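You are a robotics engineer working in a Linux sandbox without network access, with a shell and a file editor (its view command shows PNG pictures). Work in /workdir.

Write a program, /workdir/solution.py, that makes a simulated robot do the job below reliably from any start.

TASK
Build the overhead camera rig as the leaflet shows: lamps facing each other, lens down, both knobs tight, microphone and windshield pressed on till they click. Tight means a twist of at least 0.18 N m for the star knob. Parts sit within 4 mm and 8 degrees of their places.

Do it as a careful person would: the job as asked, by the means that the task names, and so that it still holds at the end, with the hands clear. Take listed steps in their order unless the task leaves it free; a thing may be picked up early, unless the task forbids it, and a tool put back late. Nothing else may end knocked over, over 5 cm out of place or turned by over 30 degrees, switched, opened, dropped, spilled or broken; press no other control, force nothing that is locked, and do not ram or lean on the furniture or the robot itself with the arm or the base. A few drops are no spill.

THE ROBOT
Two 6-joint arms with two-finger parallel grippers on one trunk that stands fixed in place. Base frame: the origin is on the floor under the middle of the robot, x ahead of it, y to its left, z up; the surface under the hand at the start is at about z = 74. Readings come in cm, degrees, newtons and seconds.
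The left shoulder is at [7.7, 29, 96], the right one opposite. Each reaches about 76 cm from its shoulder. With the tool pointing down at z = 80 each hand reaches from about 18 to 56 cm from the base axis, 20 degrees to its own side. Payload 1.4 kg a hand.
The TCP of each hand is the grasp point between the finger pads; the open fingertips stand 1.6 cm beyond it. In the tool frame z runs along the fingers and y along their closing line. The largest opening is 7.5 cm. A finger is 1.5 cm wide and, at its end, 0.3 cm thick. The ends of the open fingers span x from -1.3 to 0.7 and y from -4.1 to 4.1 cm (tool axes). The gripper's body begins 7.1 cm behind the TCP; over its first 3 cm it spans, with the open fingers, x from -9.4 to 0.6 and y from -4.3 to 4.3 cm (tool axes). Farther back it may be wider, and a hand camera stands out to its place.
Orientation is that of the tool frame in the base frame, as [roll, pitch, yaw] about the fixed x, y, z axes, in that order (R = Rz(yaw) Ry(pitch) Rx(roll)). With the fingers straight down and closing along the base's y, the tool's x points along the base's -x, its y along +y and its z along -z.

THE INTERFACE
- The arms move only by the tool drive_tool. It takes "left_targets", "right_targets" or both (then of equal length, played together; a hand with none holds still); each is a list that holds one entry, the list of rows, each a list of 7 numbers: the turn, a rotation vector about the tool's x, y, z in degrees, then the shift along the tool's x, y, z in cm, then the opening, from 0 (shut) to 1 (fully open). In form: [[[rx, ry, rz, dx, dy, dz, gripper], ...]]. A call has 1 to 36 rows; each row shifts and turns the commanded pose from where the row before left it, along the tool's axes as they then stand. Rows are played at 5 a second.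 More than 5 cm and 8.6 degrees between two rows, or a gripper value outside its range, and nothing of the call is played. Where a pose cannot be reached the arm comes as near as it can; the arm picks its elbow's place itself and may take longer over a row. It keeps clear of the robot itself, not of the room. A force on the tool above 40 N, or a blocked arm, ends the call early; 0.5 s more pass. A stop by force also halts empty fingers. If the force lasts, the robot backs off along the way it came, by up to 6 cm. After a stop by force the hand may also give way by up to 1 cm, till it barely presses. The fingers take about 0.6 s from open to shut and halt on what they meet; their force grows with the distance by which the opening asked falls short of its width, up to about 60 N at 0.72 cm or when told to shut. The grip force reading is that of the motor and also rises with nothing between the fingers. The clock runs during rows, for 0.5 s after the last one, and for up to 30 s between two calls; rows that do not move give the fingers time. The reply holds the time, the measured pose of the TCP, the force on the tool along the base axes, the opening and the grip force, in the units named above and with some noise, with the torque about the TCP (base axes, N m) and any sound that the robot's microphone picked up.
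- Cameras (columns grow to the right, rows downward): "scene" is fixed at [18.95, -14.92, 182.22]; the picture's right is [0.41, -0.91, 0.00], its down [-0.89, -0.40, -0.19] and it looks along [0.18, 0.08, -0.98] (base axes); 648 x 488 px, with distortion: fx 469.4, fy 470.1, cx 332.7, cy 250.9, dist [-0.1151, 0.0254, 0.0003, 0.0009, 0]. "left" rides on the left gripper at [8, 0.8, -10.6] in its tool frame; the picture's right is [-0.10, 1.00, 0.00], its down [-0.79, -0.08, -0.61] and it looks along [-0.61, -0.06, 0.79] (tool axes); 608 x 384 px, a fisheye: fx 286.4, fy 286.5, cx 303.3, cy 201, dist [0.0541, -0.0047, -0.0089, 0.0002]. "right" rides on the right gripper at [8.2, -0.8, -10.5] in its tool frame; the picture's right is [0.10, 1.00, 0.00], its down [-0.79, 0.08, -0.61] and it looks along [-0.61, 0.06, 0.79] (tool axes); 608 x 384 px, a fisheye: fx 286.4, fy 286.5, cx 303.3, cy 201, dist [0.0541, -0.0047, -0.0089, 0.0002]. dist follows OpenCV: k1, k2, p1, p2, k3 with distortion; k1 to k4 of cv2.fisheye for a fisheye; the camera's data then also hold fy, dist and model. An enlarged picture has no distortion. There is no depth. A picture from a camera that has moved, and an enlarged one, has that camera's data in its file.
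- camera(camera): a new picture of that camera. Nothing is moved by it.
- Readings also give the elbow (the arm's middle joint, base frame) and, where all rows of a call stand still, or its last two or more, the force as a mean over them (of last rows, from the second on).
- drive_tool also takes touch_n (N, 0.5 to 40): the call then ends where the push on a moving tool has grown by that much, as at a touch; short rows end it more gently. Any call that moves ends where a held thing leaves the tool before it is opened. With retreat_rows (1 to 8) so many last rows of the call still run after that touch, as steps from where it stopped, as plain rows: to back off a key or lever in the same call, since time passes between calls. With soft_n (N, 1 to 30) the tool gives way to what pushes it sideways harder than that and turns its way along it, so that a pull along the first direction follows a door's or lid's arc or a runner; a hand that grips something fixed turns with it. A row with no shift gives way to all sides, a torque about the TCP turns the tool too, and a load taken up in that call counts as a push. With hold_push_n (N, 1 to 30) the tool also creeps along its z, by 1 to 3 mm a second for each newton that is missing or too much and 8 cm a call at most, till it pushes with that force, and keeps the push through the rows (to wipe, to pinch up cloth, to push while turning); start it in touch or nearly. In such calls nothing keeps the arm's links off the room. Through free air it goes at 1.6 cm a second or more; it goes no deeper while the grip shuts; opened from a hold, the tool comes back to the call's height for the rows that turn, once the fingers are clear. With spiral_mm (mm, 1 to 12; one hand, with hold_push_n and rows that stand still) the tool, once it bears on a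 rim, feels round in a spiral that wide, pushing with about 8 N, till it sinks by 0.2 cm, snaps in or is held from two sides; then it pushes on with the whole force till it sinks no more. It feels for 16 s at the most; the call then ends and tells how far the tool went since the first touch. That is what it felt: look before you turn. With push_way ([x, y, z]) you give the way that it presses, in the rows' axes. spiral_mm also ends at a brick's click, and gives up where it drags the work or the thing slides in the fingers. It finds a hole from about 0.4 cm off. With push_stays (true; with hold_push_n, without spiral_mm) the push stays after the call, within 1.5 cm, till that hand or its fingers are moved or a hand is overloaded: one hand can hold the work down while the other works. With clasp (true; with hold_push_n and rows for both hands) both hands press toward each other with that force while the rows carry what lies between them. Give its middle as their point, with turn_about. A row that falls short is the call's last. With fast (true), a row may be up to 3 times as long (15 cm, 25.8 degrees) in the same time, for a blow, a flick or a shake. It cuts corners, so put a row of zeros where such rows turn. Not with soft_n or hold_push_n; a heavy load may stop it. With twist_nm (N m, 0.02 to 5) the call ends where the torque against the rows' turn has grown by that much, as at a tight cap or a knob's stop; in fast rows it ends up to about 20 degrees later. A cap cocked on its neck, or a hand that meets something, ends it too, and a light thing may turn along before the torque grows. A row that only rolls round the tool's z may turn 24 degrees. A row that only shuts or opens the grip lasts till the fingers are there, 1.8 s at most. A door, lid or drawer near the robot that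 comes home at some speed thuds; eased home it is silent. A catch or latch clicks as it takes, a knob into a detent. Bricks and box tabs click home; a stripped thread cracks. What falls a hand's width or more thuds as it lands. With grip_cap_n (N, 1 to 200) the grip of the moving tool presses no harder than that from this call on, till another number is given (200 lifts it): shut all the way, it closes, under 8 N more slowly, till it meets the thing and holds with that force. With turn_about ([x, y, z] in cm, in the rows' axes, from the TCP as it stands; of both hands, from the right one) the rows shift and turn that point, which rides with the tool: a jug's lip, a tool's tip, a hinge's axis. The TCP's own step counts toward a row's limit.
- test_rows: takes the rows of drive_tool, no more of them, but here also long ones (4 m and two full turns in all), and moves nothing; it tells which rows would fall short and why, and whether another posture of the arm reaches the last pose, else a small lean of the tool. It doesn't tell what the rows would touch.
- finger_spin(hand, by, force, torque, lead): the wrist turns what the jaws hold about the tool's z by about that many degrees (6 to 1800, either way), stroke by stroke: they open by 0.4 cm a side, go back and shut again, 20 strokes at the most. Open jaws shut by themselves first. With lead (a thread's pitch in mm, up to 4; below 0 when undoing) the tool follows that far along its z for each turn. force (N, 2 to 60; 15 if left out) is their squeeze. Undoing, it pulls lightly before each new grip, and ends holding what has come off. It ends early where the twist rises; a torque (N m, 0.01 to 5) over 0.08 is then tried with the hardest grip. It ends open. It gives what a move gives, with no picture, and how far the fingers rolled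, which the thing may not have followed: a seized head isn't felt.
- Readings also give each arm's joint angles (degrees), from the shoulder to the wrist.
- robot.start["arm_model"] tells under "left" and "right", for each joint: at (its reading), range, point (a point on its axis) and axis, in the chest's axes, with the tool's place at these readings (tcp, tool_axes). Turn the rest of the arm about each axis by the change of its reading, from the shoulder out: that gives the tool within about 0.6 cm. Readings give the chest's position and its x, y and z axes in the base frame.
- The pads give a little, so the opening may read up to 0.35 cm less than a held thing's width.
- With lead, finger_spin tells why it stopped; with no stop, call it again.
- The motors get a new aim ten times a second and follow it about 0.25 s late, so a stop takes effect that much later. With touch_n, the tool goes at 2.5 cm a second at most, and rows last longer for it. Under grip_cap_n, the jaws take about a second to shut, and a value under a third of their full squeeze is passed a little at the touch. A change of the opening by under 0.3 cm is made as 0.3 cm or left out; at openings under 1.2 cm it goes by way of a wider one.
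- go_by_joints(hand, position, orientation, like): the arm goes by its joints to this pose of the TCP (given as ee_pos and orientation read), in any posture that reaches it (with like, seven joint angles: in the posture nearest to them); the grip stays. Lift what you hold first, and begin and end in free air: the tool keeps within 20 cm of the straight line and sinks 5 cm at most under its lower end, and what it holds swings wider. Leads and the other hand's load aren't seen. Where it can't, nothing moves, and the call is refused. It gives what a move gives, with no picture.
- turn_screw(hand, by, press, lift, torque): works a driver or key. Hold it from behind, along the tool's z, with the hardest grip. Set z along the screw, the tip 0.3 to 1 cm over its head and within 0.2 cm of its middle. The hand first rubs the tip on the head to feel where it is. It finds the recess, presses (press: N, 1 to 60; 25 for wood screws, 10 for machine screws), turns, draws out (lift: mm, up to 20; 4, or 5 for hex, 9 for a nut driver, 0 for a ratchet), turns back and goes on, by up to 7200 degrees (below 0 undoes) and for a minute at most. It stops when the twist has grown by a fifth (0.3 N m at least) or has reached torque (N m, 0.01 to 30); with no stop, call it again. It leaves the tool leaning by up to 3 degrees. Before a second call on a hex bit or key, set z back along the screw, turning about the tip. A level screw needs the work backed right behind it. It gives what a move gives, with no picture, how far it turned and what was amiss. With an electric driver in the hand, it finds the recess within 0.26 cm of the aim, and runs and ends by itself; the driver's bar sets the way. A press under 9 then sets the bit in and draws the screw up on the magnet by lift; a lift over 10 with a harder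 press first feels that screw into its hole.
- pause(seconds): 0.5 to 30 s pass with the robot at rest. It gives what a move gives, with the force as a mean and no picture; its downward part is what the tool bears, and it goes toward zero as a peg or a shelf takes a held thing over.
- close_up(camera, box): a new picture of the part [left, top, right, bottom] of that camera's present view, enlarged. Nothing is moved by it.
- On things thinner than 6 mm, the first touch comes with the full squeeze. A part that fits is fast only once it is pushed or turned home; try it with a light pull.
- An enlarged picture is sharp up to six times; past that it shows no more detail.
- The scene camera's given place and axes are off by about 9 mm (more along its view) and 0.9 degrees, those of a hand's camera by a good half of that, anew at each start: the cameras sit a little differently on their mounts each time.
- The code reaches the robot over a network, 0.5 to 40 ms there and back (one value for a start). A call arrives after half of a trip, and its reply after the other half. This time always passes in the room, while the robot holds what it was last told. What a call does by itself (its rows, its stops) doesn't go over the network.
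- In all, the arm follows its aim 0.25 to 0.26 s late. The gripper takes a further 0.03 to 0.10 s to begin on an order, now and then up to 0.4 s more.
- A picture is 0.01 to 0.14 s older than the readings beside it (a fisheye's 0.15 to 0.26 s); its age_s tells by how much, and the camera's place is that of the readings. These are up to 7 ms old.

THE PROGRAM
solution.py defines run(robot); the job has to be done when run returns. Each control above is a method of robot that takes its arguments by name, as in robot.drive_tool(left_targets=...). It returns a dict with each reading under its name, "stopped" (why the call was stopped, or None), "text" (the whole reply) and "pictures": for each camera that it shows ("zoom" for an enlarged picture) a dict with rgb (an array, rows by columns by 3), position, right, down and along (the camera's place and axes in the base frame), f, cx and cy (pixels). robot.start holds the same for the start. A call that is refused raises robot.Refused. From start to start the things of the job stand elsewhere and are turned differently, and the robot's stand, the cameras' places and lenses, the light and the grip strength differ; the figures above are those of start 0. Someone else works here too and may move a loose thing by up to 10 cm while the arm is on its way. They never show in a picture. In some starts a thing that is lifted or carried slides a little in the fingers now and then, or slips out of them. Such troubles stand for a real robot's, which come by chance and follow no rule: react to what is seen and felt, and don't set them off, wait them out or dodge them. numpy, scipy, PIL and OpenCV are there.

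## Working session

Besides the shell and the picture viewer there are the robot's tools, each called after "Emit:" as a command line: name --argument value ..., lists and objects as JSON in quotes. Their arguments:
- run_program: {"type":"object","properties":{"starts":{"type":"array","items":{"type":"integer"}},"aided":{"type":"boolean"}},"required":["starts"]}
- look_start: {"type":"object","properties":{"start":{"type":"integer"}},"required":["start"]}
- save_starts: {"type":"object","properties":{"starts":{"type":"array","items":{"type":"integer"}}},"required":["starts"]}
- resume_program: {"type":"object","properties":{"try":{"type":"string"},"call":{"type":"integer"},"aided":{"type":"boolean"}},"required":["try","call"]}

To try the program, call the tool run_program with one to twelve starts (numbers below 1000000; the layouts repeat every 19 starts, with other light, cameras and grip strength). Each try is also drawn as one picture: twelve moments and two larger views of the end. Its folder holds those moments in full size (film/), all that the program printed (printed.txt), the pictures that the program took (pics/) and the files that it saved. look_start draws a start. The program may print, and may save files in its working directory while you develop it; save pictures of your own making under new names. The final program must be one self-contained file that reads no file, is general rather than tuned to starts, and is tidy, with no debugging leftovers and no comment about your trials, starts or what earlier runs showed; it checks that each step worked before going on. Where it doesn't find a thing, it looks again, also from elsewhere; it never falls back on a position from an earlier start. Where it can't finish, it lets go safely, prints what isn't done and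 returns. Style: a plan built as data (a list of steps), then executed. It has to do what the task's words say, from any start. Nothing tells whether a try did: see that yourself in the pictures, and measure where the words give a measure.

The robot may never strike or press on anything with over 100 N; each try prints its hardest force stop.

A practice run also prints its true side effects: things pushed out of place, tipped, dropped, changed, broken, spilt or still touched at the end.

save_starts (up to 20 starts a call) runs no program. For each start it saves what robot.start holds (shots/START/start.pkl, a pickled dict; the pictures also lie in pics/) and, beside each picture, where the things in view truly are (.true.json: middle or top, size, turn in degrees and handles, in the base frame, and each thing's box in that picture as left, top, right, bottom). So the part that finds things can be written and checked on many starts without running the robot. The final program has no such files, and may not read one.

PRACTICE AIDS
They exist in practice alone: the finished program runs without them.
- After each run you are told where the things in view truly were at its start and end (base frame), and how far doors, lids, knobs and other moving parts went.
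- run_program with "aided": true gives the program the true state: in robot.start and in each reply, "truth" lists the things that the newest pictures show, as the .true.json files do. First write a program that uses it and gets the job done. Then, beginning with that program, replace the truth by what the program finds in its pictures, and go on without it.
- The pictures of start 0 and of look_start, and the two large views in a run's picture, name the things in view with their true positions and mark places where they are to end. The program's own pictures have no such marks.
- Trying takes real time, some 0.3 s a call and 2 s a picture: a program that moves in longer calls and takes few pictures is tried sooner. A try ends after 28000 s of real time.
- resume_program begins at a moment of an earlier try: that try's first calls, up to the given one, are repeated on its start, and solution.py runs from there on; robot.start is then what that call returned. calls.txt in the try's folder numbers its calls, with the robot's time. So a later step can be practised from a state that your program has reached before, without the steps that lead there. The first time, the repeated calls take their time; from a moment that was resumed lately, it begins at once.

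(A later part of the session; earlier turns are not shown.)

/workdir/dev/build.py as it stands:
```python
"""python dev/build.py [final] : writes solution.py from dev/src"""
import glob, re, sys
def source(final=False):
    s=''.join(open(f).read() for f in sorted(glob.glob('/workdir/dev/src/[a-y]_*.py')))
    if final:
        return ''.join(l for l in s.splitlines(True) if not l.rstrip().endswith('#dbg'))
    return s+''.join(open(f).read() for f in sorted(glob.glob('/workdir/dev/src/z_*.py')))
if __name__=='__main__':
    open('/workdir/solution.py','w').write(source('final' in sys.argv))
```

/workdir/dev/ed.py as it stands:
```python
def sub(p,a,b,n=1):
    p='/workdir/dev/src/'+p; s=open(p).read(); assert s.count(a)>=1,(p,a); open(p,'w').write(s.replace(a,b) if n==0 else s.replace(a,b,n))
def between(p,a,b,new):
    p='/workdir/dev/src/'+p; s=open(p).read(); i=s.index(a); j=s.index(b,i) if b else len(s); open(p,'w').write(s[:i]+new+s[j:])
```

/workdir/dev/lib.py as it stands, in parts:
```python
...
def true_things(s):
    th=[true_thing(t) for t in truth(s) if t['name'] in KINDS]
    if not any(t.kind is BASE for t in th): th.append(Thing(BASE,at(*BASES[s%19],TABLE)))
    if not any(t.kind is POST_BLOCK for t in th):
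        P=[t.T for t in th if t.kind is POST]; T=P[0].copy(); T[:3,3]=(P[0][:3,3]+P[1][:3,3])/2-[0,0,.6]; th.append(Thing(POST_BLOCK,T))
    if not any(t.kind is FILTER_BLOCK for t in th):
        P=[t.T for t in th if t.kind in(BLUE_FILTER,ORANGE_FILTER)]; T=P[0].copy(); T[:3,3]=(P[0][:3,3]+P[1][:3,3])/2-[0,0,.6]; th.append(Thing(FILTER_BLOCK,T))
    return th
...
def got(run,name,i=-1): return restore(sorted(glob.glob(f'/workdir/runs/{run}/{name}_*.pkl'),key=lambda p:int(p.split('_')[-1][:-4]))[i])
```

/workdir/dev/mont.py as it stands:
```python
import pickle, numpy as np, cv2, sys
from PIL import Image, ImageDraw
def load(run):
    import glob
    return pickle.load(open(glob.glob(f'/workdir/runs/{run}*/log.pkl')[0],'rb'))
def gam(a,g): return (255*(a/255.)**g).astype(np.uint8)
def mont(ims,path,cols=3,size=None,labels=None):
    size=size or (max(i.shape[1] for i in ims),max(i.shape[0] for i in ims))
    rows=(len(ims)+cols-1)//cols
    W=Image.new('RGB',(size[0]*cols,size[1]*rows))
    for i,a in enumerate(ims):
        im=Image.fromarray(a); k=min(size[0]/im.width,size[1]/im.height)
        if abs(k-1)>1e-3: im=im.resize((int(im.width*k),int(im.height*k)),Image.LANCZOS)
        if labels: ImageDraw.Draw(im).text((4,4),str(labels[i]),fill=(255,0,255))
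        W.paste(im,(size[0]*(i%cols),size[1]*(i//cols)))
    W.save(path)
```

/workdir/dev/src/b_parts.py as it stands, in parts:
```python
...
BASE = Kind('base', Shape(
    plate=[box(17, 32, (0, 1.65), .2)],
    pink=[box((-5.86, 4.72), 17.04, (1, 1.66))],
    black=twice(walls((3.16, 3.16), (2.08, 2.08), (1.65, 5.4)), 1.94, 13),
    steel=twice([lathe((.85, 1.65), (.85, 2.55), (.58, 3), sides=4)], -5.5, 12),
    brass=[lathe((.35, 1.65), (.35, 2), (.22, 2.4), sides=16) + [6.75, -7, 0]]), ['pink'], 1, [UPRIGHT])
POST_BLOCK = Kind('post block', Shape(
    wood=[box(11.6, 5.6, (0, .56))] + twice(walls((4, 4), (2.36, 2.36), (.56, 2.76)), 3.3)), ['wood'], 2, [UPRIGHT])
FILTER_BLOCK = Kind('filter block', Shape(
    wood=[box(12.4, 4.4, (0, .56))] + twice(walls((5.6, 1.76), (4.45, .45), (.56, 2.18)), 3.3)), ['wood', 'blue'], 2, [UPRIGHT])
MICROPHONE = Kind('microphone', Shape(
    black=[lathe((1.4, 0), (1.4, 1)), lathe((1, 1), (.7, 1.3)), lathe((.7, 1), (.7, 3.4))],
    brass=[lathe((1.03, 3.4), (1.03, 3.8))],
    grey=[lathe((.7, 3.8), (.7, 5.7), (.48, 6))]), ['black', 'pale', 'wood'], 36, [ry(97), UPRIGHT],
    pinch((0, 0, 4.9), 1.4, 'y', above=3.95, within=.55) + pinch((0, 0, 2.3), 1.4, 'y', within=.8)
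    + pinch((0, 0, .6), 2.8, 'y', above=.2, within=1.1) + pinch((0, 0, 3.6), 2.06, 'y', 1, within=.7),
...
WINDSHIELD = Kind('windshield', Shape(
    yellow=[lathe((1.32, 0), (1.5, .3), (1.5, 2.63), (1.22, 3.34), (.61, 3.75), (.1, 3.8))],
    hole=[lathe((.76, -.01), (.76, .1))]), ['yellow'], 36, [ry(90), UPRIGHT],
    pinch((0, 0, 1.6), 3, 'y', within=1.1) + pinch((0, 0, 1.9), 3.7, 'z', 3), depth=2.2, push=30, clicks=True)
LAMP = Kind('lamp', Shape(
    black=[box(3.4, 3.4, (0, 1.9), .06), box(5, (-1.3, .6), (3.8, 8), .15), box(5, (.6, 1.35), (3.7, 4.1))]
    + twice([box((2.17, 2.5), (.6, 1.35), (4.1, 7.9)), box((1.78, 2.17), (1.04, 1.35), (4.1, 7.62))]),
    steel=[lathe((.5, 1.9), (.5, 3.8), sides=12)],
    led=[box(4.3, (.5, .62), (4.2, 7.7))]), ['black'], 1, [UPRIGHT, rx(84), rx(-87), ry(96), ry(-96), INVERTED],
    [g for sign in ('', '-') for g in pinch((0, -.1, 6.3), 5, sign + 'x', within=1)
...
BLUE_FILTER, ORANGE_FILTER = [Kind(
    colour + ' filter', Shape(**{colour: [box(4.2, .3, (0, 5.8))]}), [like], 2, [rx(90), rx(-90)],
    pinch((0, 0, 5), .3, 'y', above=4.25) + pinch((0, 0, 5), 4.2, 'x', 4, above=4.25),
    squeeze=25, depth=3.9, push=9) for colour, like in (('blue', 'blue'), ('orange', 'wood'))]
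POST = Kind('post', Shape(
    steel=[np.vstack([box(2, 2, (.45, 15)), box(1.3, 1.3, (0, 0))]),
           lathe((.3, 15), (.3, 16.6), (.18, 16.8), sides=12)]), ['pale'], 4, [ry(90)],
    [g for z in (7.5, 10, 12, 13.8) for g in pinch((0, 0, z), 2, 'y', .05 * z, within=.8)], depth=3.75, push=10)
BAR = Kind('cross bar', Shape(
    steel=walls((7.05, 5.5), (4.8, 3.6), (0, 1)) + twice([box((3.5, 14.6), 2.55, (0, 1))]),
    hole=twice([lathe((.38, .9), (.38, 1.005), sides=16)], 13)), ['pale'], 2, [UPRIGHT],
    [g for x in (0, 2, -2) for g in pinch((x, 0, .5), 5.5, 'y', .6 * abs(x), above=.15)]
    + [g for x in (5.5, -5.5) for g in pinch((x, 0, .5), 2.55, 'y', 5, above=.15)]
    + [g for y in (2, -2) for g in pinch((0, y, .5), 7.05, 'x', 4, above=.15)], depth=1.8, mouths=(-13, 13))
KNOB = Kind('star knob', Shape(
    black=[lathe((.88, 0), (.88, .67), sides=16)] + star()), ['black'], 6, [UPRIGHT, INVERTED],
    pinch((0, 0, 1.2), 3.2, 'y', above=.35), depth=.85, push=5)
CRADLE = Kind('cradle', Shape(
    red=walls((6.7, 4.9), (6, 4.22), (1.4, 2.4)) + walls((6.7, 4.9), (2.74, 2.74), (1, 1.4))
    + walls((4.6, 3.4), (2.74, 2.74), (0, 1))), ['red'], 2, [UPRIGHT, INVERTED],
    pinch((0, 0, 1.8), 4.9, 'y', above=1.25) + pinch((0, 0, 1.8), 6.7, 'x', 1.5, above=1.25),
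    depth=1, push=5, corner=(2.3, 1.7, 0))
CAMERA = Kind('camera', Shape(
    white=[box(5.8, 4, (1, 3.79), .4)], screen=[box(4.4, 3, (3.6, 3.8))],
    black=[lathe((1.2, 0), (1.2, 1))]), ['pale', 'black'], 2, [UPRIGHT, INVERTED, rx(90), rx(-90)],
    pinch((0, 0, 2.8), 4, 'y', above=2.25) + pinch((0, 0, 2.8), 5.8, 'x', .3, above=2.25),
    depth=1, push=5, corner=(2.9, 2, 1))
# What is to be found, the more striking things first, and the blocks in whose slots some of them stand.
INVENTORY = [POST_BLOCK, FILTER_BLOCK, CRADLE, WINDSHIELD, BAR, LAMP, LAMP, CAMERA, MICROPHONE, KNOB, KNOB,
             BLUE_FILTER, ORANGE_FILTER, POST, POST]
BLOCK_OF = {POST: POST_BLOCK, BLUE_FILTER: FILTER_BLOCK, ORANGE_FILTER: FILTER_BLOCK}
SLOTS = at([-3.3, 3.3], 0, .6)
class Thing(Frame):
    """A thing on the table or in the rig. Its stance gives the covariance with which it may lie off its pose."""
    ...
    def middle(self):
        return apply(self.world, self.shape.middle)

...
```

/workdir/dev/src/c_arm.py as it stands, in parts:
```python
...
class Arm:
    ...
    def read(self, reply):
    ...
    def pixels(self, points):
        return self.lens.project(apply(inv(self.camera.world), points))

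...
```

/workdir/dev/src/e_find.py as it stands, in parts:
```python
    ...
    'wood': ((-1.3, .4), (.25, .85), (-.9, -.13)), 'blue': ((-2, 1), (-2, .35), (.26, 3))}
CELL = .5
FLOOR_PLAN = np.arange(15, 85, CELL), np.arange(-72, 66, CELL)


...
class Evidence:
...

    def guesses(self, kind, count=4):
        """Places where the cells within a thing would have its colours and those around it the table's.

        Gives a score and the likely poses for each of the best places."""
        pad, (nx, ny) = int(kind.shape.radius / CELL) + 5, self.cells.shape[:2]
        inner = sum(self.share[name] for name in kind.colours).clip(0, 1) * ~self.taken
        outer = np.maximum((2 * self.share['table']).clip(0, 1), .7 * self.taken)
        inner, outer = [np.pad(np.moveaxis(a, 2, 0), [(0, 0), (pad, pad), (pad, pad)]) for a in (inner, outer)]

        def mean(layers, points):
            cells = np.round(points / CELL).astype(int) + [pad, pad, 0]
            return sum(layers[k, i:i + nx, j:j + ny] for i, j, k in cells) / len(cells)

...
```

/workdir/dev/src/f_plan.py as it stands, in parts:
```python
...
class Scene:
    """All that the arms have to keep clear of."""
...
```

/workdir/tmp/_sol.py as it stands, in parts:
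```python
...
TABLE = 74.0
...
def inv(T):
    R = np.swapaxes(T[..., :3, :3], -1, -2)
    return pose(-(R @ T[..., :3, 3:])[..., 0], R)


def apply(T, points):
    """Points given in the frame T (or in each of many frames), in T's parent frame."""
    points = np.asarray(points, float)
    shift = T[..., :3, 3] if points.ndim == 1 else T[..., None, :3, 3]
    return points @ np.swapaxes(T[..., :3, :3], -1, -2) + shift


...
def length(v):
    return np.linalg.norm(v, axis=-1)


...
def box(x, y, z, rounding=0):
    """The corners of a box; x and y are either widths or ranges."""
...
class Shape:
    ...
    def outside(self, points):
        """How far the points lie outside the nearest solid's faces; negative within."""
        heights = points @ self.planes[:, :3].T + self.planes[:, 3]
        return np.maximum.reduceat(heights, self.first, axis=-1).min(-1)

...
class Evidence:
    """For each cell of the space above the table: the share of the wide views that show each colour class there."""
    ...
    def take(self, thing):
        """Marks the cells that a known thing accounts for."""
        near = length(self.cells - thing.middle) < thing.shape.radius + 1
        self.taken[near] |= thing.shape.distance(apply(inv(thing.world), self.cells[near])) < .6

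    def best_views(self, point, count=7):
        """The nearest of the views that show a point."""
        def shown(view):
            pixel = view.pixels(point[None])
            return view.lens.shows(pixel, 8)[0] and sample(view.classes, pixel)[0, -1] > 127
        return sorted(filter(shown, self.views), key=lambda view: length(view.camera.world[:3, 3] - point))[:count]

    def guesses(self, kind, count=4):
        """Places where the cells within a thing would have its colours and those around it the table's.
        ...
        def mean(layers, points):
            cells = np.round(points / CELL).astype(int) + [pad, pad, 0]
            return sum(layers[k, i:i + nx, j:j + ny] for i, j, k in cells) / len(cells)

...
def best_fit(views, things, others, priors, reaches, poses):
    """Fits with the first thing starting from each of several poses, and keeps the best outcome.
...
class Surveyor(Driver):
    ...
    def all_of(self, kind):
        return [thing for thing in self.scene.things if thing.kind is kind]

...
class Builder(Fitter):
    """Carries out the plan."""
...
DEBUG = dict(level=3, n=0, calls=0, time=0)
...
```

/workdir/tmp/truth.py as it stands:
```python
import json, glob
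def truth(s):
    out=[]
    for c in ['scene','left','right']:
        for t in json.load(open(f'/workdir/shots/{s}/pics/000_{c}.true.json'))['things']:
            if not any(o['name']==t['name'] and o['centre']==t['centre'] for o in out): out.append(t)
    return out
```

Emit:
run_program --starts '[95,96,97,99,101,103,104,105]'

```text
start 95: the program ran to its end; ended at 42 s after 59 calls; force stops 0; side effects: none; picture: runs/025_start95/film.png
truly, at the start (base frame, cm): square post middle [57.0, 11.4, 83.0], turned -84.0 degrees; video lamp middle [32.7, 11.2, 78.0], turned 32.0 degrees; orange filter middle [48.1, -40.7, 77.5], turned -82.0 degrees; square post middle [57.7, 4.8, 83.0], turned -84.0 degrees; video lamp middle [56.9, -16.0, 78.0], turned 56.0 degrees; blue filter middle [47.2, -34.2, 77.5], turned -82.0 degrees; cross bar middle [23.4, -6.0, 74.5], turned -83.0 degrees; camera cradle middle [25.1, -43.1, 75.2], turned 150.0 degrees; little camera middle [23.2, 28.0, 75.9], turned -18.0 degrees; star knob middle [41.3, 12.7, 75.0], turned 179.0 degrees; star knob middle [56.0, -3.4, 75.0], turned 31.0 degrees; microphone middle [55.0, -40.6, 75.1], turned -25.0 degrees; windshield middle [25.3, -28.1, 75.5], turned -116.0 degrees; rig base middle [41.5, -11.0, 76.7], turned -90.0 degrees; filter block middle [47.8, -37.4, 75.1], turned -82.0 degrees; post block middle [57.4, 8.1, 75.4], turned -84.0 degrees
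truly, at the end (base frame, cm): square post middle [57.0, 11.4, 83.0], turned -84.0 degrees; video lamp middle [32.7, 11.2, 78.0], turned 32.0 degrees; orange filter middle [48.1, -40.7, 77.5], turned -82.0 degrees; square post middle [57.7, 4.8, 83.0], turned -84.0 degrees; video lamp middle [56.9, -16.0, 78.0], turned 56.0 degrees; blue filter middle [47.2, -34.2, 77.5], turned -82.0 degrees; cross bar middle [23.4, -6.0, 74.5], turned -83.0 degrees; camera cradle middle [25.1, -43.1, 75.2], turned 150.0 degrees; little camera middle [23.2, 28.0, 75.9], turned -18.0 degrees; star knob middle [41.3, 12.7, 75.0], turned 179.0 degrees; star knob middle [56.0, -3.4, 75.0], turned 31.0 degrees; microphone middle [55.0, -40.6, 75.1], turned -25.0 degrees; windshield middle [25.3, -28.1, 75.5], turned -116.0 degrees; white candle middle [48.0, 45.8, 78.7], turned -90.0 degrees; filter block middle [47.8, -37.4, 75.1], turned -82.0 degrees; red candle middle [48.0, 49.4, 78.7], turned -90.0 degrees

start 96: the program ran to its end; ended at 44 s after 59 calls; force stops 0; side effects: none; picture: runs/025_start96/film.png
truly, at the start (base frame, cm): square post middle [46.8, 28.6, 83.0], turned -80.0 degrees; video lamp middle [30.0, 10.1, 78.0], turned 59.0 degrees; orange filter middle [52.2, -36.5, 77.5], turned -99.0 degrees; square post middle [48.0, 22.1, 83.0], turned -80.0 degrees; video lamp middle [35.8, -33.8, 78.0], turned 171.0 degrees; blue filter middle [53.3, -30.0, 77.5], turned -99.0 degrees; cross bar middle [28.8, -11.7, 74.5], turned 107.0 degrees; camera cradle middle [62.0, -26.1, 75.2], turned -170.0 degrees; little camera middle [60.5, 16.8, 75.9], turned 9.0 degrees; star knob middle [32.8, 25.3, 75.0], turned 110.0 degrees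; star knob middle [35.7, 31.7, 75.0], turned -144.0 degrees; microphone middle [28.7, -34.7, 75.1], turned 74.0 degrees; windshield middle [42.6, -36.6, 75.5], turned -9.0 degrees; post block middle [47.4, 25.3, 75.4], turned -80.0 degrees; rig base middle [46.5, -6.0, 76.7], turned -90.0 degrees; filter block middle [52.9, -33.2, 75.1], turned -99.0 degrees
truly, at the end (base frame, cm): square post middle [46.8, 28.6, 83.0], turned -80.0 degrees; video lamp middle [30.0, 10.1, 78.0], turned 59.0 degrees; orange filter middle [52.2, -36.5, 77.5], turned -99.0 degrees; square post middle [48.0, 22.1, 83.0], turned -80.0 degrees; video lamp middle [35.8, -33.8, 78.0], turned 171.0 degrees; blue filter middle [53.3, -30.0, 77.5], turned -99.0 degrees; cross bar middle [28.8, -11.7, 74.5], turned 107.0 degrees; camera cradle middle [62.0, -26.1, 75.2], turned -170.0 degrees; little camera middle [60.5, 16.8, 75.9], turned 9.0 degrees; star knob middle [32.8, 25.3, 75.0], turned 110.0 degrees; star knob middle [35.7, 31.7, 75.0], turned -144.0 degrees; microphone middle [28.7, -34.7, 75.1], turned 74.0 degrees; windshield middle [42.6, -36.6, 75.5], turned -9.0 degrees; post block middle [47.4, 25.3, 75.4], turned -80.0 degrees; filter block middle [52.9, -33.2, 75.1], turned -99.0 degrees; white candle middle [53.0, 50.8, 78.7], turned -90.0 degrees

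start 97: the program ran to its end; ended at 42 s after 59 calls; force stops 0; side effects: none; picture: runs/025_start97/film.png
truly, at the start (base frame, cm): square post middle [65.5, 6.1, 83.0], turned -103.0 degrees; video lamp middle [35.7, 9.7, 78.0], turned 73.0 degrees; orange filter middle [58.4, -50.2, 77.5], turned -59.0 degrees; square post middle [64.0, -0.3, 83.0], turned -103.0 degrees; video lamp middle [46.0, -61.4, 78.0], turned 79.0 degrees; blue filter middle [54.9, -44.6, 77.5], turned -59.0 degrees; cross bar middle [32.8, -22.0, 74.5], turned 87.0 degrees; camera cradle middle [35.1, -59.1, 75.2], turned 109.0 degrees; little camera middle [36.7, 21.1, 75.9], turned -10.0 degrees; star knob middle [62.5, 13.9, 75.0], turned 118.0 degrees; star knob middle [41.3, 0.7, 75.0], turned 154.0 degrees; microphone middle [37.5, -44.2, 75.1], turned -113.0 degrees; windshield middle [45.8, -53.0, 75.5], turned 123.0 degrees; cork candle holder middle [35.0, 51.5, 75.4], turned -90.0 degrees; rig base middle [46.5, -21.0, 76.7], turned -90.0 degrees; cork candle holder middle [43.0, 51.5, 75.4], turned -90.0 degrees
truly, at the end (base frame, cm): square post middle [65.5, 6.1, 83.0], turned -103.0 degrees; video lamp middle [35.7, 9.7, 78.0], turned 73.0 degrees; orange filter middle [58.4, -50.2, 77.5], turned -59.0 degrees; square post middle [64.0, -0.3, 83.0], turned -103.0 degrees; video lamp middle [46.0, -61.4, 78.0], turned 79.0 degrees; blue filter middle [54.9, -44.6, 77.5], turned -59.0 degrees; cross bar middle [32.8, -22.0, 74.5], turned 87.0 degrees; camera cradle middle [35.1, -59.1, 75.2], turned 109.0 degrees; little camera middle [36.7, 21.1, 75.9], turned -10.0 degrees; star knob middle [62.5, 13.9, 75.0], turned 118.0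 degrees; star knob middle [41.3, 0.7, 75.0], turned 154.0 degrees; microphone middle [37.5, -44.2, 75.1], turned -113.0 degrees; windshield middle [45.8, -53.0, 75.5], turned 123.0 degrees; white candle middle [53.0, 35.8, 78.7], turned -90.0 degrees; red candle middle [53.0, 39.4, 78.7], turned -90.0 degrees; red candle middle [53.0, 43.0, 78.7], turned -90.0 degrees

start 99: the program ran to its end; ended at 42 s after 59 calls; force stops 0; side effects: none; picture: runs/025_start99/film.png
truly, at the start (base frame, cm): square post middle [41.7, 22.3, 83.0], turned -94.0 degrees; video lamp middle [56.6, 3.5, 78.0], turned 111.0 degrees; orange filter middle [38.7, -35.3, 77.5], turned -86.0 degrees; square post middle [41.2, 15.7, 83.0], turned -94.0 degrees; video lamp middle [23.4, -33.5, 78.0], turned 137.0 degrees; blue filter middle [38.3, -28.7, 77.5], turned -86.0 degrees; cross bar middle [27.2, 10.4, 74.5], turned 88.0 degrees; camera cradle middle [56.4, -35.0, 75.2], turned -20.0 degrees; little camera middle [53.1, 20.7, 75.9], turned -87.0 degrees; star knob middle [24.7, 35.8, 75.0], turned -148.0 degrees; star knob middle [54.8, 11.1, 75.0], turned 33.0 degrees; microphone middle [43.0, -46.2, 75.1], turned -18.0 degrees; windshield middle [38.7, -52.9, 75.5], turned 2.0 degrees; post block middle [41.4, 19.0, 75.4], turned -94.0 degrees; rig base middle [41.5, -6.0, 76.7], turned -90.0 degrees; filter block middle [38.6, -32.0, 75.1], turned -86.0 degrees
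truly, at the end (base frame, cm): square post middle [41.7, 22.3, 83.0], turned -94.0 degrees; video lamp middle [56.6, 3.5, 78.0], turned 111.0 degrees; orange filter middle [38.7, -35.3, 77.5], turned -86.0 degrees; square post middle [41.2, 15.7, 83.0], turned -94.0 degrees; video lamp middle [23.4, -33.5, 78.0], turned 137.0 degrees; blue filter middle [38.3, -28.7, 77.5], turned -86.0 degrees; cross bar middle [27.2, 10.4, 74.5], turned 88.0 degrees; camera cradle middle [56.4, -35.0, 75.2], turned -20.0 degrees; little camera middle [53.1, 20.7, 75.9], turned -87.0 degrees; star knob middle [24.7, 35.8, 75.0], turned -148.0 degrees; star knob middle [54.8, 11.1, 75.0], turned 33.0 degrees; microphone middle [43.0, -46.2, 75.1], turned -18.0 degrees; windshield middle [38.7, -52.9, 75.5], turned 2.0 degrees; filter block middle [38.6, -32.0, 75.1], turned -86.0 degrees; post block middle [41.4, 19.0, 75.4], turned -94.0 degrees; white candle middle [48.0, 50.8, 78.7], turned -90.0 degrees

start 101: the program ran to its end; ended at 44 s after 59 calls; force stops 0; side effects: none; picture: runs/025_start101/film.png
truly, at the start (base frame, cm): square post middle [54.9, 15.1, 83.0], turned -106.0 degrees; video lamp middle [33.7, 6.9, 78.0], turned 51.0 degrees; orange filter middle [53.2, -44.1, 77.5], turned -98.0 degrees; square post middle [53.2, 8.8, 83.0], turned -106.0 degrees; video lamp middle [34.1, -37.3, 78.0], turned -128.0 degrees; blue filter middle [54.2, -37.6, 77.5], turned -98.0 degrees; cross bar middle [32.7, -16.8, 74.5], turned -86.0 degrees; camera cradle middle [34.3, -49.3, 75.2], turned 127.0 degrees; little camera middle [41.3, 28.1, 75.9], turned -75.0 degrees; star knob middle [31.0, 14.5, 75.0], turned 35.0 degrees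; star knob middle [40.5, 5.5, 75.0], turned -168.0 degrees; microphone middle [52.5, -55.0, 75.1], turned 34.0 degrees; windshield middle [43.0, -36.6, 75.5], turned -96.0 degrees; post block middle [54.1, 11.9, 75.4], turned -106.0 degrees; filter block middle [53.8, -40.9, 75.1], turned -98.0 degrees; rig base middle [46.5, -16.0, 76.7], turned -90.0 degrees
truly, at the end (base frame, cm): square post middle [54.9, 15.1, 83.0], turned -106.0 degrees; video lamp middle [33.7, 6.9, 78.0], turned 51.0 degrees; orange filter middle [53.2, -44.1, 77.5], turned -98.0 degrees; square post middle [53.2, 8.8, 83.0], turned -106.0 degrees; video lamp middle [34.1, -37.3, 78.0], turned -128.0 degrees; blue filter middle [54.2, -37.6, 77.5], turned -98.0 degrees; cross bar middle [32.7, -16.8, 74.5], turned -86.0 degrees; camera cradle middle [34.3, -49.3, 75.2], turned 127.0 degrees; little camera middle [41.3, 28.1, 75.9], turned -75.0 degrees; star knob middle [31.0, 14.5, 75.0], turned 35.0 degrees; star knob middle [40.5, 5.5, 75.0], turned -168.0 degrees; microphone middle [52.5, -55.0, 75.1], turned 34.0 degrees; windshield middle [43.0, -36.6, 75.5], turned -96.0 degrees; white candle middle [53.0, 40.8, 78.7], turned -90.0 degrees; red candle middle [53.0, 44.4, 78.7], turned -90.0 degrees; red candle middle [53.0, 48.0, 78.7], turned -90.0 degrees

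start 103: the program ran to its end; ended at 43 s after 59 calls; force stops 0; side effects: none; picture: runs/025_start103/film.png
truly, at the start (base frame, cm): square post middle [48.2, 22.4, 83.0], turned -80.0 degrees; video lamp middle [34.0, 10.4, 78.0], turned 3.0 degrees; orange filter middle [49.3, -42.8, 77.5], turned -97.0 degrees; square post middle [49.3, 15.9, 83.0], turned -80.0 degrees; video lamp middle [56.8, -36.2, 78.0], turned -74.0 degrees; blue filter middle [50.1, -36.2, 77.5], turned -97.0 degrees; cross bar middle [30.7, -13.9, 74.5], turned 86.0 degrees; camera cradle middle [40.7, -34.7, 75.2], turned -133.0 degrees; little camera middle [73.0, 16.9, 75.9], turned 51.0 degrees; star knob middle [34.6, 36.2, 75.0], turned -85.0 degrees; star knob middle [38.1, 20.8, 75.0], turned 3.0 degrees; microphone middle [59.7, -15.8, 75.1], turned -113.0 degrees; windshield middle [41.1, -49.2, 75.5], turned 62.0 degrees; post block middle [48.8, 19.2, 75.4], turned -80.0 degrees; rig base middle [46.5, -11.0, 76.7], turned -90.0 degrees; white candle middle [53.0, 45.8, 78.7], turned -90.0 degrees
truly, at the end (base frame, cm): square post middle [48.2, 22.4, 83.0], turned -80.0 degrees; video lamp middle [34.0, 10.4, 78.0], turned 3.0 degrees; orange filter middle [49.3, -42.8, 77.5], turned -97.0 degrees; square post middle [49.3, 15.9, 83.0], turned -80.0 degrees; video lamp middle [56.8, -36.2, 78.0], turned -74.0 degrees; blue filter middle [50.1, -36.2, 77.5], turned -97.0 degrees; cross bar middle [30.7, -13.9, 74.5], turned 86.0 degrees; camera cradle middle [40.7, -34.7, 75.2], turned -133.0 degrees; little camera middle [73.0, 16.9, 75.9], turned 51.0 degrees; star knob middle [34.6, 36.2, 75.0], turned -85.0 degrees; star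 knob middle [38.1, 20.8, 75.0], turned 3.0 degrees; microphone middle [59.7, -15.8, 75.1], turned -113.0 degrees; windshield middle [41.1, -49.2, 75.5], turned 62.0 degrees; filter block middle [49.8, -39.5, 75.1], turned -97.0 degrees; white candle middle [53.0, 45.8, 78.7], turned -90.0 degrees; post block middle [48.8, 19.2, 75.4], turned -80.0 degrees

start 104: the program ran to its end; ended at 44 s after 59 calls; force stops 0; side effects: none; picture: runs/025_start104/film.png
truly, at the start (base frame, cm): square post middle [45.4, 33.5, 83.0], turned -97.0 degrees; video lamp middle [37.1, 42.4, 78.0], turned 86.0 degrees; orange filter middle [39.7, -28.7, 77.5], turned -124.0 degrees; square post middle [44.5, 27.0, 83.0], turned -97.0 degrees; video lamp middle [61.6, 0.1, 78.0], turned -11.0 degrees; blue filter middle [43.3, -23.2, 77.5], turned -124.0 degrees; cross bar middle [30.1, 15.7, 74.5], turned -89.0 degrees; camera cradle middle [30.7, -40.4, 75.2], turned -142.0 degrees; little camera middle [53.6, 29.1, 75.9], turned 81.0 degrees; star knob middle [62.2, 10.7, 75.0], turned 121.0 degrees; star knob middle [31.2, 35.2, 75.0], turned 8.0 degrees; microphone middle [30.8, -24.8, 75.1], turned 142.0 degrees; windshield middle [61.9, -8.7, 75.5], turned 176.0 degrees; filter block middle [41.6, -26.0, 75.1], turned -124.0 degrees; cork candle holder middle [35.0, 71.5, 75.4], turned -90.0 degrees; white candle middle [53.0, 55.8, 78.7], turned -90.0 degrees
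truly, at the end (base frame, cm): square post middle [45.4, 33.5, 83.0], turned -97.0 degrees; video lamp middle [37.1, 42.4, 78.0], turned 86.0 degrees; orange filter middle [39.7, -28.7, 77.5], turned -124.0 degrees; square post middle [44.5, 27.0, 83.0], turned -97.0 degrees; video lamp middle [61.6, 0.1, 78.0], turned -11.0 degrees; blue filter middle [43.3, -23.2, 77.5], turned -124.0 degrees; cross bar middle [30.1, 15.7, 74.5], turned -89.0 degrees; camera cradle middle [30.7, -40.4, 75.2], turned -142.0 degrees; little camera middle [53.6, 29.1, 75.9], turned 81.0 degrees; star knob middle [62.2, 10.7, 75.0], turned 121.0 degrees; star knob middle [31.2, 35.2, 75.0], turned 8.0 degrees; microphone middle [30.8, -24.8, 75.1], turned 142.0 degrees; windshield middle [61.9, -8.7, 75.5], turned 176.0 degrees; filter block middle [41.6, -26.0, 75.1], turned -124.0 degrees; post block middle [44.9, 30.2, 75.4], turned -97.0 degrees; white candle middle [53.0, 55.8, 78.7], turned -90.0 degrees

start 105: the program ran to its end; ended at 42 s after 59 calls; force stops 0; side effects: none; picture: runs/025_start105/film.png
truly, at the start (base frame, cm): square post middle [52.2, 23.6, 83.0], turned -102.0 degrees; video lamp middle [34.8, 33.6, 78.0], turned -102.0 degrees; orange filter middle [53.3, -40.6, 77.5], turned -84.0 degrees; square post middle [50.9, 17.1, 83.0], turned -102.0 degrees; video lamp middle [41.1, -38.0, 78.0], turned -169.0 degrees; blue filter middle [52.6, -34.0, 77.5], turned -84.0 degrees; cross bar middle [29.1, -20.9, 74.5], turned -90.0 degrees; camera cradle middle [41.4, -47.9, 75.2], turned -163.0 degrees; little camera middle [29.9, 21.6, 75.9], turned 156.0 degrees; star knob middle [31.9, 2.4, 75.0], turned 177.0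 degrees; star knob middle [38.4, 13.4, 75.0], turned -111.0 degrees; microphone middle [62.0, -42.4, 75.1], turned 160.0 degrees; windshield middle [34.3, -39.8, 75.5], turned 173.0 degrees; rig base middle [46.5, -11.0, 76.7], turned -90.0 degrees; post block middle [51.6, 20.3, 75.4], turned -102.0 degrees; filter block middle [53.1, -37.3, 75.1], turned -84.0 degrees
truly, at the end (base frame, cm): square post middle [52.2, 23.6, 83.0], turned -102.0 degrees; video lamp middle [34.8, 33.6, 78.0], turned -102.0 degrees; orange filter middle [53.3, -40.6, 77.5], turned -84.0 degrees; square post middle [50.9, 17.1, 83.0], turned -102.0 degrees; video lamp middle [41.1, -38.0, 78.0], turned -169.0 degrees; blue filter middle [52.6, -34.0, 77.5], turned -84.0 degrees; cross bar middle [29.1, -20.9, 74.5], turned -90.0 degrees; camera cradle middle [41.4, -47.9, 75.2], turned -163.0 degrees; little camera middle [29.9, 21.6, 75.9], turned 156.0 degrees; star knob middle [31.9, 2.4, 75.0], turned 177.0 degrees; star knob middle [38.4, 13.4, 75.0], turned -111.0 degrees; microphone middle [62.0, -42.4, 75.1], turned 160.0 degrees; windshield middle [34.3, -39.8, 75.5], turned 173.0 degrees; white candle middle [53.0, 45.8, 78.7], turned -90.0 degrees; filter block middle [53.1, -37.3, 75.1], turned -84.0 degrees; red candle middle [53.0, 49.4, 78.7], turned -90.0 degrees
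```

```bash
cd /workdir && export OMP_NUM_THREADS=1 && cat > dev/stock.py <<'E'
exec(open('/workdir/dev/lib.py').read())
DEBUG['level']=0
def load(run):
    views=got(run,'survey',0)
    b=Builder.__new__(Builder); b.arms=[views[0].arm, views[-1].arm]; b.scene=Scene(b.arms); b.built={}; b.doubts=[]
    cp=got(run,'cp',0)[0]; b.rig=Thing(BASE,cp.rig.T); b.scene.things.append(b.rig)
    s=int(run.split('start')[1]); true=true_things(s%19)
    off=b.rig.T@inv(next(t for t in true if t.kind is BASE).T)
    for t in true: t.T=off@t.T
    return b,views,true
def judge(b,true):
    bad=[]
    for t in true:
        if t.kind is BASE: continue
        d=[length(f.middle-t.middle) for f in b.all_of(t.kind)]
        if not d or min(d)>1: bad.append((t.kind.name,t.middle[:2].round(0).tolist(),[f.middle[:2].round(0).tolist() for f in b.all_of(t.kind)]))
    return bad
RUNS=sorted(p.split('/')[3] for p in glob.glob('/workdir/runs/025_*/log.txt'))+['014_start22','014_start26','014_start43']
E
cat > tmp/a.py <<'E'
exec(open('/workdir/dev/stock.py').read())
for run in RUNS[int(sys.argv[1])::2]:
    b,views,true=load(run); t0=time.time(); ev=Evidence(views); ev.take(b.rig)
    out=[]
    for i,kind in enumerate(INVENTORY[:11]):
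        mine=[t for t in true if t.kind is kind and t not in b.scene.things]
        rows=[]
        for rank,(score,poses) in enumerate(ev.guesses(kind,16)):
            ok=[t for t in mine if length(apply(poses[0],kind.shape.middle)-t.middle)<2.2]
            if rank>5 and not ok: continue
            thing=Thing(kind,poses[0],None,on_table)
            result,_=best_fit(ev.best_views(thing.middle),[thing],b.scene.things,{},(1.2,.7,.4,.2,.1),poses)
            ok=[t for t in mine if length(thing.middle-t.middle)<1]
            rows.append((rank,score,result.support[thing],bool(ok),thing.middle[:2],thing,ok))
        good=[r for r in rows if r[3]]; false=[r for r in rows if not r[3]]
        g=max(good,key=lambda r:r[1]*r[2]) if good else None; f=max(false,key=lambda r:r[1]**.5*r[2])
        out.append(f"{kind.name[:6]} "+(f"#{g[0]} {g[1]:.2f}/{g[2]:.2f}" if g else 'NONE')+f" F {f[1]:.2f}/{f[2]:.2f}")
        t=g[6][0] if g else mine[0]
        b.scene.things.append(t); ev.take(t)
    print(run[4:],' | '.join(out),flush=True)
E
(python tmp/a.py 0 > tmp/o1.txt 2>&1 & python tmp/a.py 1 > tmp/o2.txt 2>&1; wait); cat tmp/o1.txt tmp/o2.txt
```

```text
start101 post b #0 0.60/0.70 F 0.46/0.36 | filter #0 0.51/0.64 F 0.43/0.27 | cradle #0 0.49/0.60 F 0.36/0.26 | windsh #0 0.77/0.82 F 0.32/0.63 | cross  #0 0.81/0.83 F 0.54/0.48 | lamp #0 0.69/0.72 F 0.55/0.29 | lamp #0 0.59/0.78 F 0.40/0.29 | camera #0 0.76/0.79 F 0.52/0.45 | microp #5 0.57/0.78 F 0.62/0.47 | star k #1 0.77/0.78 F 0.32/0.47 | star k #0 0.81/0.68 F 0.32/0.47
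start104 post b #0 0.56/0.63 F 0.42/0.34 | filter #0 0.61/0.65 F 0.41/0.28 | cradle #0 0.72/0.63 F 0.43/0.23 | windsh #0 0.81/0.76 F 0.27/0.30 | cross  #0 0.80/0.87 F 0.55/0.58 | lamp #0 0.57/0.64 F 0.42/0.27 | lamp #0 0.53/0.60 F 0.34/0.33 | camera NONE F 0.49/0.45 | microp #0 0.76/0.66 F 0.56/0.32 | star k #1 0.65/0.67 F 0.43/0.48 | star k #0 0.68/0.54 F 0.43/0.48
start95 post b #0 0.57/0.74 F 0.47/0.31 | filter #0 0.50/0.60 F 0.43/0.28 | cradle #0 0.70/0.61 F 0.41/0.23 | windsh #0 0.83/0.79 F 0.07/0.34 | cross  #0 0.75/0.81 F 0.54/0.50 | lamp #0 0.72/0.71 F 0.49/0.33 | lamp #0 0.62/0.62 F 0.49/0.33 | camera #0 0.78/0.69 F 0.53/0.32 | microp #0 0.74/0.64 F 0.60/0.46 | star k #1 0.75/0.77 F 0.41/0.34 | star k #0 0.78/0.69 F 0.41/0.34
start97 post b #0 0.61/0.77 F 0.49/0.35 | filter #0 0.51/0.63 F 0.42/0.41 | cradle #0 0.58/0.62 F 0.49/0.24 | windsh #0 0.73/0.80 F 0.36/0.73 | cross  #0 0.80/0.92 F 0.58/0.58 | lamp #0 0.67/0.79 F 0.43/0.42 | lamp #0 0.66/0.76 F 0.43/0.42 | camera #0 0.81/0.79 F 0.53/0.38 | microp #0 0.72/0.68 F 0.62/0.46 | star k #0 0.80/0.70 F 0.39/0.37 | star k #0 0.76/0.69 F 0.39/0.37
start22 post b #0 0.58/0.72 F 0.45/0.36 | filter #0 0.52/0.57 F 0.42/0.20 | cradle #0 0.74/0.60 F 0.39/0.25 | windsh #0 0.76/0.71 F 0.25/0.38 | cross  #0 0.79/0.85 F 0.55/0.54 | lamp #0 0.86/0.69 F 0.46/0.24 | lamp #0 0.51/0.41 F 0.39/0.26 | camera #0 0.75/0.76 F 0.49/0.37 | microp #0 0.66/0.61 F 0.55/0.35 | star k #0 0.67/0.78 F 0.44/0.21 | star k #0 0.59/0.69 F 0.44/0.21
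start43 post b #0 0.57/0.74 F 0.54/0.26 | filter #0 0.55/0.66 F 0.48/0.26 | cradle #0 0.69/0.60 F 0.42/0.19 | windsh #0 0.77/0.74 F 0.13/0.23 | cross  #0 0.78/0.89 F 0.54/0.54 | lamp #0 0.62/0.66 F 0.44/0.34 | lamp #0 0.61/0.67 F 0.44/0.34 | camera #0 0.83/0.74 F 0.54/0.42 | microp NONE F 0.54/0.37 | star k #0 0.79/0.69 F 0.32/0.38 | star k #0 0.57/0.57 F 0.32/0.38
start103 post b #0 0.59/0.74 F 0.47/0.31 | filter #0 0.51/0.61 F 0.43/0.40 | cradle #0 0.73/0.66 F 0.36/0.26 | windsh #0 0.77/0.85 F 0.17/0.29 | cross  #0 0.78/0.84 F 0.57/0.51 | lamp #1 0.62/0.73 F 0.48/0.28 | lamp #0 0.71/0.46 F 0.48/0.25 | camera #0 0.79/0.39 F 0.53/0.38 | microp #2 0.57/0.66 F 0.58/0.33 | star k #0 0.81/0.66 F 0.30/0.37 | star k #0 0.75/0.68 F 0.30/0.37
start105 post b #0 0.60/0.76 F 0.46/0.33 | filter #0 0.49/0.57 F 0.42/0.25 | cradle #0 0.49/0.56 F 0.38/0.29 | windsh #0 0.80/0.81 F 0.18/0.20 | cross  #0 0.78/0.79 F 0.55/0.45 | lamp #0 0.66/0.67 F 0.45/0.28 | lamp #0 0.59/0.69 F 0.41/0.27 | camera #0 0.79/0.75 F 0.52/0.43 | microp #0 0.73/0.46 F 0.55/0.32 | star k #1 0.73/0.73 F 0.32/0.48 | star k #0 0.78/0.63 F 0.32/0.48
start96 post b #0 0.59/0.73 F 0.49/0.32 | filter #0 0.54/0.67 F 0.44/0.36 | cradle #0 0.68/0.69 F 0.38/0.23 | windsh #0 0.65/0.68 F 0.09/0.27 | cross  #0 0.73/0.89 F 0.45/0.51 | lamp #0 0.80/0.73 F 0.45/0.30 | lamp #0 0.72/0.69 F 0.44/0.32 | camera #0 0.68/0.70 F 0.52/0.45 | microp #0 0.72/0.68 F 0.57/0.28 | star k #1 0.74/0.75 F 0.29/0.31 | star k #0 0.78/0.67 F 0.29/0.31
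start99 post b #0 0.56/0.68 F 0.52/0.32 | filter #0 0.56/0.66 F 0.44/0.42 | cradle #0 0.70/0.72 F 0.41/0.24 | windsh #0 0.72/0.80 F 0.23/0.33 | cross  #0 0.79/0.86 F 0.53/0.48 | lamp #1 0.73/0.77 F 0.52/0.26 | lamp #0 0.78/0.69 F 0.52/0.26 | camera NONE F 0.70/0.32 | microp #0 0.72/0.85 F 0.54/0.50 | star k #0 0.76/0.61 F 0.57/0.25 | star k #1 0.56/0.59 F 0.57/0.25
start26 post b #0 0.59/0.72 F 0.43/0.34 | filter #0 0.51/0.63 F 0.42/0.27 | cradle #0 0.65/0.60 F 0.38/0.19 | windsh #0 0.77/0.76 F 0.05/0.23 | cross  #0 0.76/0.86 F 0.52/0.51 | lamp #0 0.60/0.75 F 0.50/0.43 | lamp #10 0.46/0.61 F 0.50/0.43 | camera #0 0.83/0.64 F 0.48/0.36 | microp #0 0.74/0.63 F 0.55/0.42 | star k #0 0.70/0.68 F 0.36/0.33 | star k #0 0.67/0.61 F 0.36/0.33
```

```bash
cd /workdir && export OMP_NUM_THREADS=1 && cat > tmp/a.py <<'E'
exec(open('/workdir/dev/stock.py').read())
ims=[]
for run,kind,xy in (('014_start43',MICROPHONE,(60,-1)),('014_start26',LAMP,(59,-14)),('025_start99',CAMERA,(53,20)),('025_start104',CAMERA,(53,29))):
    b,views,true=load(run); ev=Evidence(views)
    t=min((t for t in true if t.kind is kind),key=lambda t:length(t.middle[:2]-xy))
    d=t.shape.outside(apply(inv(t.world),ev.cells.reshape(-1,3)[length(ev.cells.reshape(-1,3)-t.middle)<9])); idx=np.flatnonzero(length(ev.cells.reshape(-1,3)-t.middle)<9)
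    z=ev.cells.reshape(-1,3)[idx,2]-TABLE
    f=lambda m:{k:round(float(v.ravel()[idx][m].mean()),2) for k,v in ev.share.items() if v.ravel()[idx][m].mean()>.04}
    print(run,'in',f(d<-.1),'around',f((d>.8)&(d<1.5)),'floor',f((d>.8)&(d<1.5)&(z<.1)))
    row=[]
    for v in ev.best_views(t.middle,5):
        p=v.pixels(t.middle[None])[0]; row.append(cv2.resize(cv2.getRectSubPix(v.rgb.astype(np.uint8),(110,80),tuple(map(float,p))),(220,160),interpolation=cv2.INTER_CUBIC))
    ims.append(np.hstack(row+[np.zeros((160,220,3),np.uint8)]*(5-len(row))))
cv2.imwrite('tmp/a.png',np.vstack(ims)[...,::-1])
E
python tmp/a.py
```

```text
014_start43 in {'table': 0.3, 'black': 0.31, 'pale': 0.2, 'wood': 0.07} around {'table': 0.51, 'black': 0.08, 'pale': 0.32} floor {'table': 0.75, 'black': 0.11, 'pale': 0.06}
014_start26 in {'black': 0.62, 'wood': 0.31} around {'table': 0.41, 'black': 0.26, 'pale': 0.13, 'wood': 0.12} floor {'table': 0.79, 'black': 0.14}
025_start99 in {'table': 0.12, 'black': 0.11, 'pale': 0.65} around {'table': 0.66, 'pale': 0.24} floor {'table': 0.61, 'pale': 0.26}
025_start104 in {'table': 0.18, 'pale': 0.75} around {'table': 0.7, 'pale': 0.24} floor {'table': 0.64, 'pale': 0.29}
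```

View /workdir/tmp/a.png

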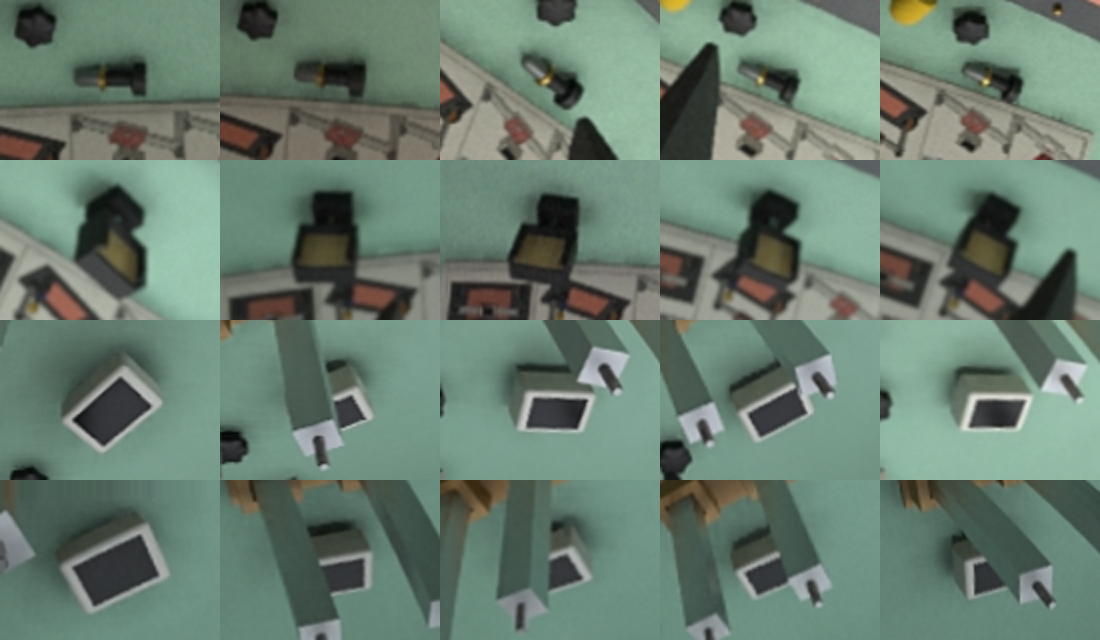

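```bash
cd /workdir && export OMP_NUM_THREADS=1 && python - <<'E'
exec(open('dev/ed.py').read())
between('e_find.py','    def guesses(','        def mean(layers','''    def guesses(self, kind, count=8):
        """Places where the cells within a thing would have its colours and those around it the table's.

        Gives a score and the likely poses for each of the best places."""
        pad, (nx, ny) = int(kind.shape.radius / CELL) + 5, self.cells.shape[:2]
        free = ~self.taken & (self.cells[..., 0] > TABLE_EDGE)
        inner = sum(self.share[name] for name in kind.colours).clip(0, 1) * free
        inner *= np.sqrt((2.5 * ndimage.maximum_filter(self.share[kind.colours[0]], 3)).clip(0, 1))
        outer = np.maximum(np.maximum.accumulate((2 * self.share['table']).clip(0, 1), axis=2), .7 * self.taken)
        inner, outer = [np.pad(np.moveaxis(a, 2, 0), [(0, 0), (pad, pad), (pad, pad)]) for a in (inner, outer)]

''')
sub('e_find.py',"CELL = .5\n","CELL = .5\nTABLE_EDGE = 18.0\n")
between('b_parts.py','INVENTORY = [','BLOCK_OF','''INVENTORY = [POST_BLOCK, POST, POST, FILTER_BLOCK, BLUE_FILTER, ORANGE_FILTER, CRADLE, WINDSHIELD, BAR, LAMP, LAMP,
             CAMERA, KNOB, KNOB, MICROPHONE]
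''')
sub('b_parts.py',"led=[box(4.3, (.5, .62), (4.2, 7.7))]), ['black'], 1,","led=[box(4.3, (.5, .62), (4.2, 7.7))]), ['black', 'wood'], 1,")
E
cat > tmp/a.py <<'E'
exec(open('/workdir/dev/stock.py').read())
for run in RUNS[int(sys.argv[1])::2]:
    b,views,true=load(run); t0=time.time(); ev=Evidence(views); ev.take(b.rig)
    out=[]
    for i,kind in enumerate(INVENTORY):
        mine=[t for t in true if t.kind is kind and t not in b.scene.things]; t=mine[0]
        if kind not in BLOCK_OF:
            rows=[(rank,score,[t for t in mine if length(apply(poses[0],kind.shape.middle)-t.middle)<2.5]) for rank,(score,poses) in enumerate(ev.guesses(kind,16))]
            good=[r for r in rows if r[2]]; f=[r for r in rows if not r[2]][0]
            out.append(f"{kind.name[:4]} "+(f"#{good[0][0]} {good[0][1]*100:.0f}" if good else 'NONE')+f"/{f[1]*100:.0f}")
            if good: t=good[0][2][0]
        b.scene.things.append(t); ev.take(t)
    print(run[9:],' '.join(out),flush=True)
E
(python tmp/a.py 0 > tmp/o1.txt 2>&1 & python tmp/a.py 1 > tmp/o2.txt 2>&1; wait); cat tmp/o1.txt tmp/o2.txt
```

```text
101 post #0 69/58 filt #0 61/54 crad #0 60/37 wind #0 79/33 cros #0 83/58 lamp #0 84/57 lamp #0 74/54 came #0 84/72 star #0 81/63 star #0 77/63 micr #1 61/65
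104 post #0 62/60 filt #0 64/53 crad #0 84/49 wind #0 89/28 cros #0 82/60 lamp #0 85/58 lamp #0 60/53 came #0 78/70 star #0 68/64 star #0 66/64 micr #0 78/60
95 post #0 68/55 filt #0 59/55 crad #0 74/45 wind #0 85/23 cros #0 75/55 lamp #0 81/74 lamp #0 81/74 came #0 81/67 star #0 78/65 star #0 75/65 micr #0 75/63
97 post #0 75/58 filt #0 60/54 crad #0 74/55 wind #0 83/38 cros #0 80/58 lamp #0 85/71 lamp #0 71/66 came #0 82/70 star #0 80/77 star #0 78/77 micr #0 74/71
22 post #0 67/57 filt #0 61/51 crad #0 80/42 wind #0 83/23 cros #0 80/59 lamp #0 90/60 lamp #0 60/52 came #0 82/70 star #0 67/66 star #1 59/66 micr #0 75/56
43 post #0 67/60 filt #0 64/51 crad #0 77/45 wind #0 82/21 cros #0 78/58 lamp #0 83/61 lamp #0 66/48 came #0 88/69 star #0 79/71 star #1 57/71 micr #0 70/57
103 post #0 69/56 filt #0 62/53 crad #0 80/42 wind #0 86/31 cros #0 80/59 lamp #0 86/66 lamp #0 84/55 came #0 86/71 star #0 81/66 star #0 76/66 micr #0 71/60
105 post #0 67/57 filt #0 62/56 crad #0 59/40 wind #0 89/17 cros #0 81/58 lamp #0 87/60 lamp #0 71/53 came #0 80/68 star #0 78/66 star #0 73/66 micr #0 74/50
96 post #0 68/63 filt #0 64/55 crad #0 76/44 wind #0 72/17 cros #0 74/54 lamp #0 89/56 lamp #0 87/56 came #0 71/70 star #0 78/72 star #0 74/72 micr #0 79/60
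99 post #0 62/55 filt #0 63/52 crad #0 78/48 wind #0 83/33 cros #0 80/59 lamp #0 89/59 lamp #0 85/59 came #0 77/69 star #0 77/70 star #2 56/70 micr #0 76/62
26 post #0 68/56 filt #0 63/55 crad #0 73/43 wind #0 84/28 cros #0 78/56 lamp #0 86/58 lamp #0 68/52 came #0 86/69 star #0 71/68 star #0 69/68 micr #0 77/63
```

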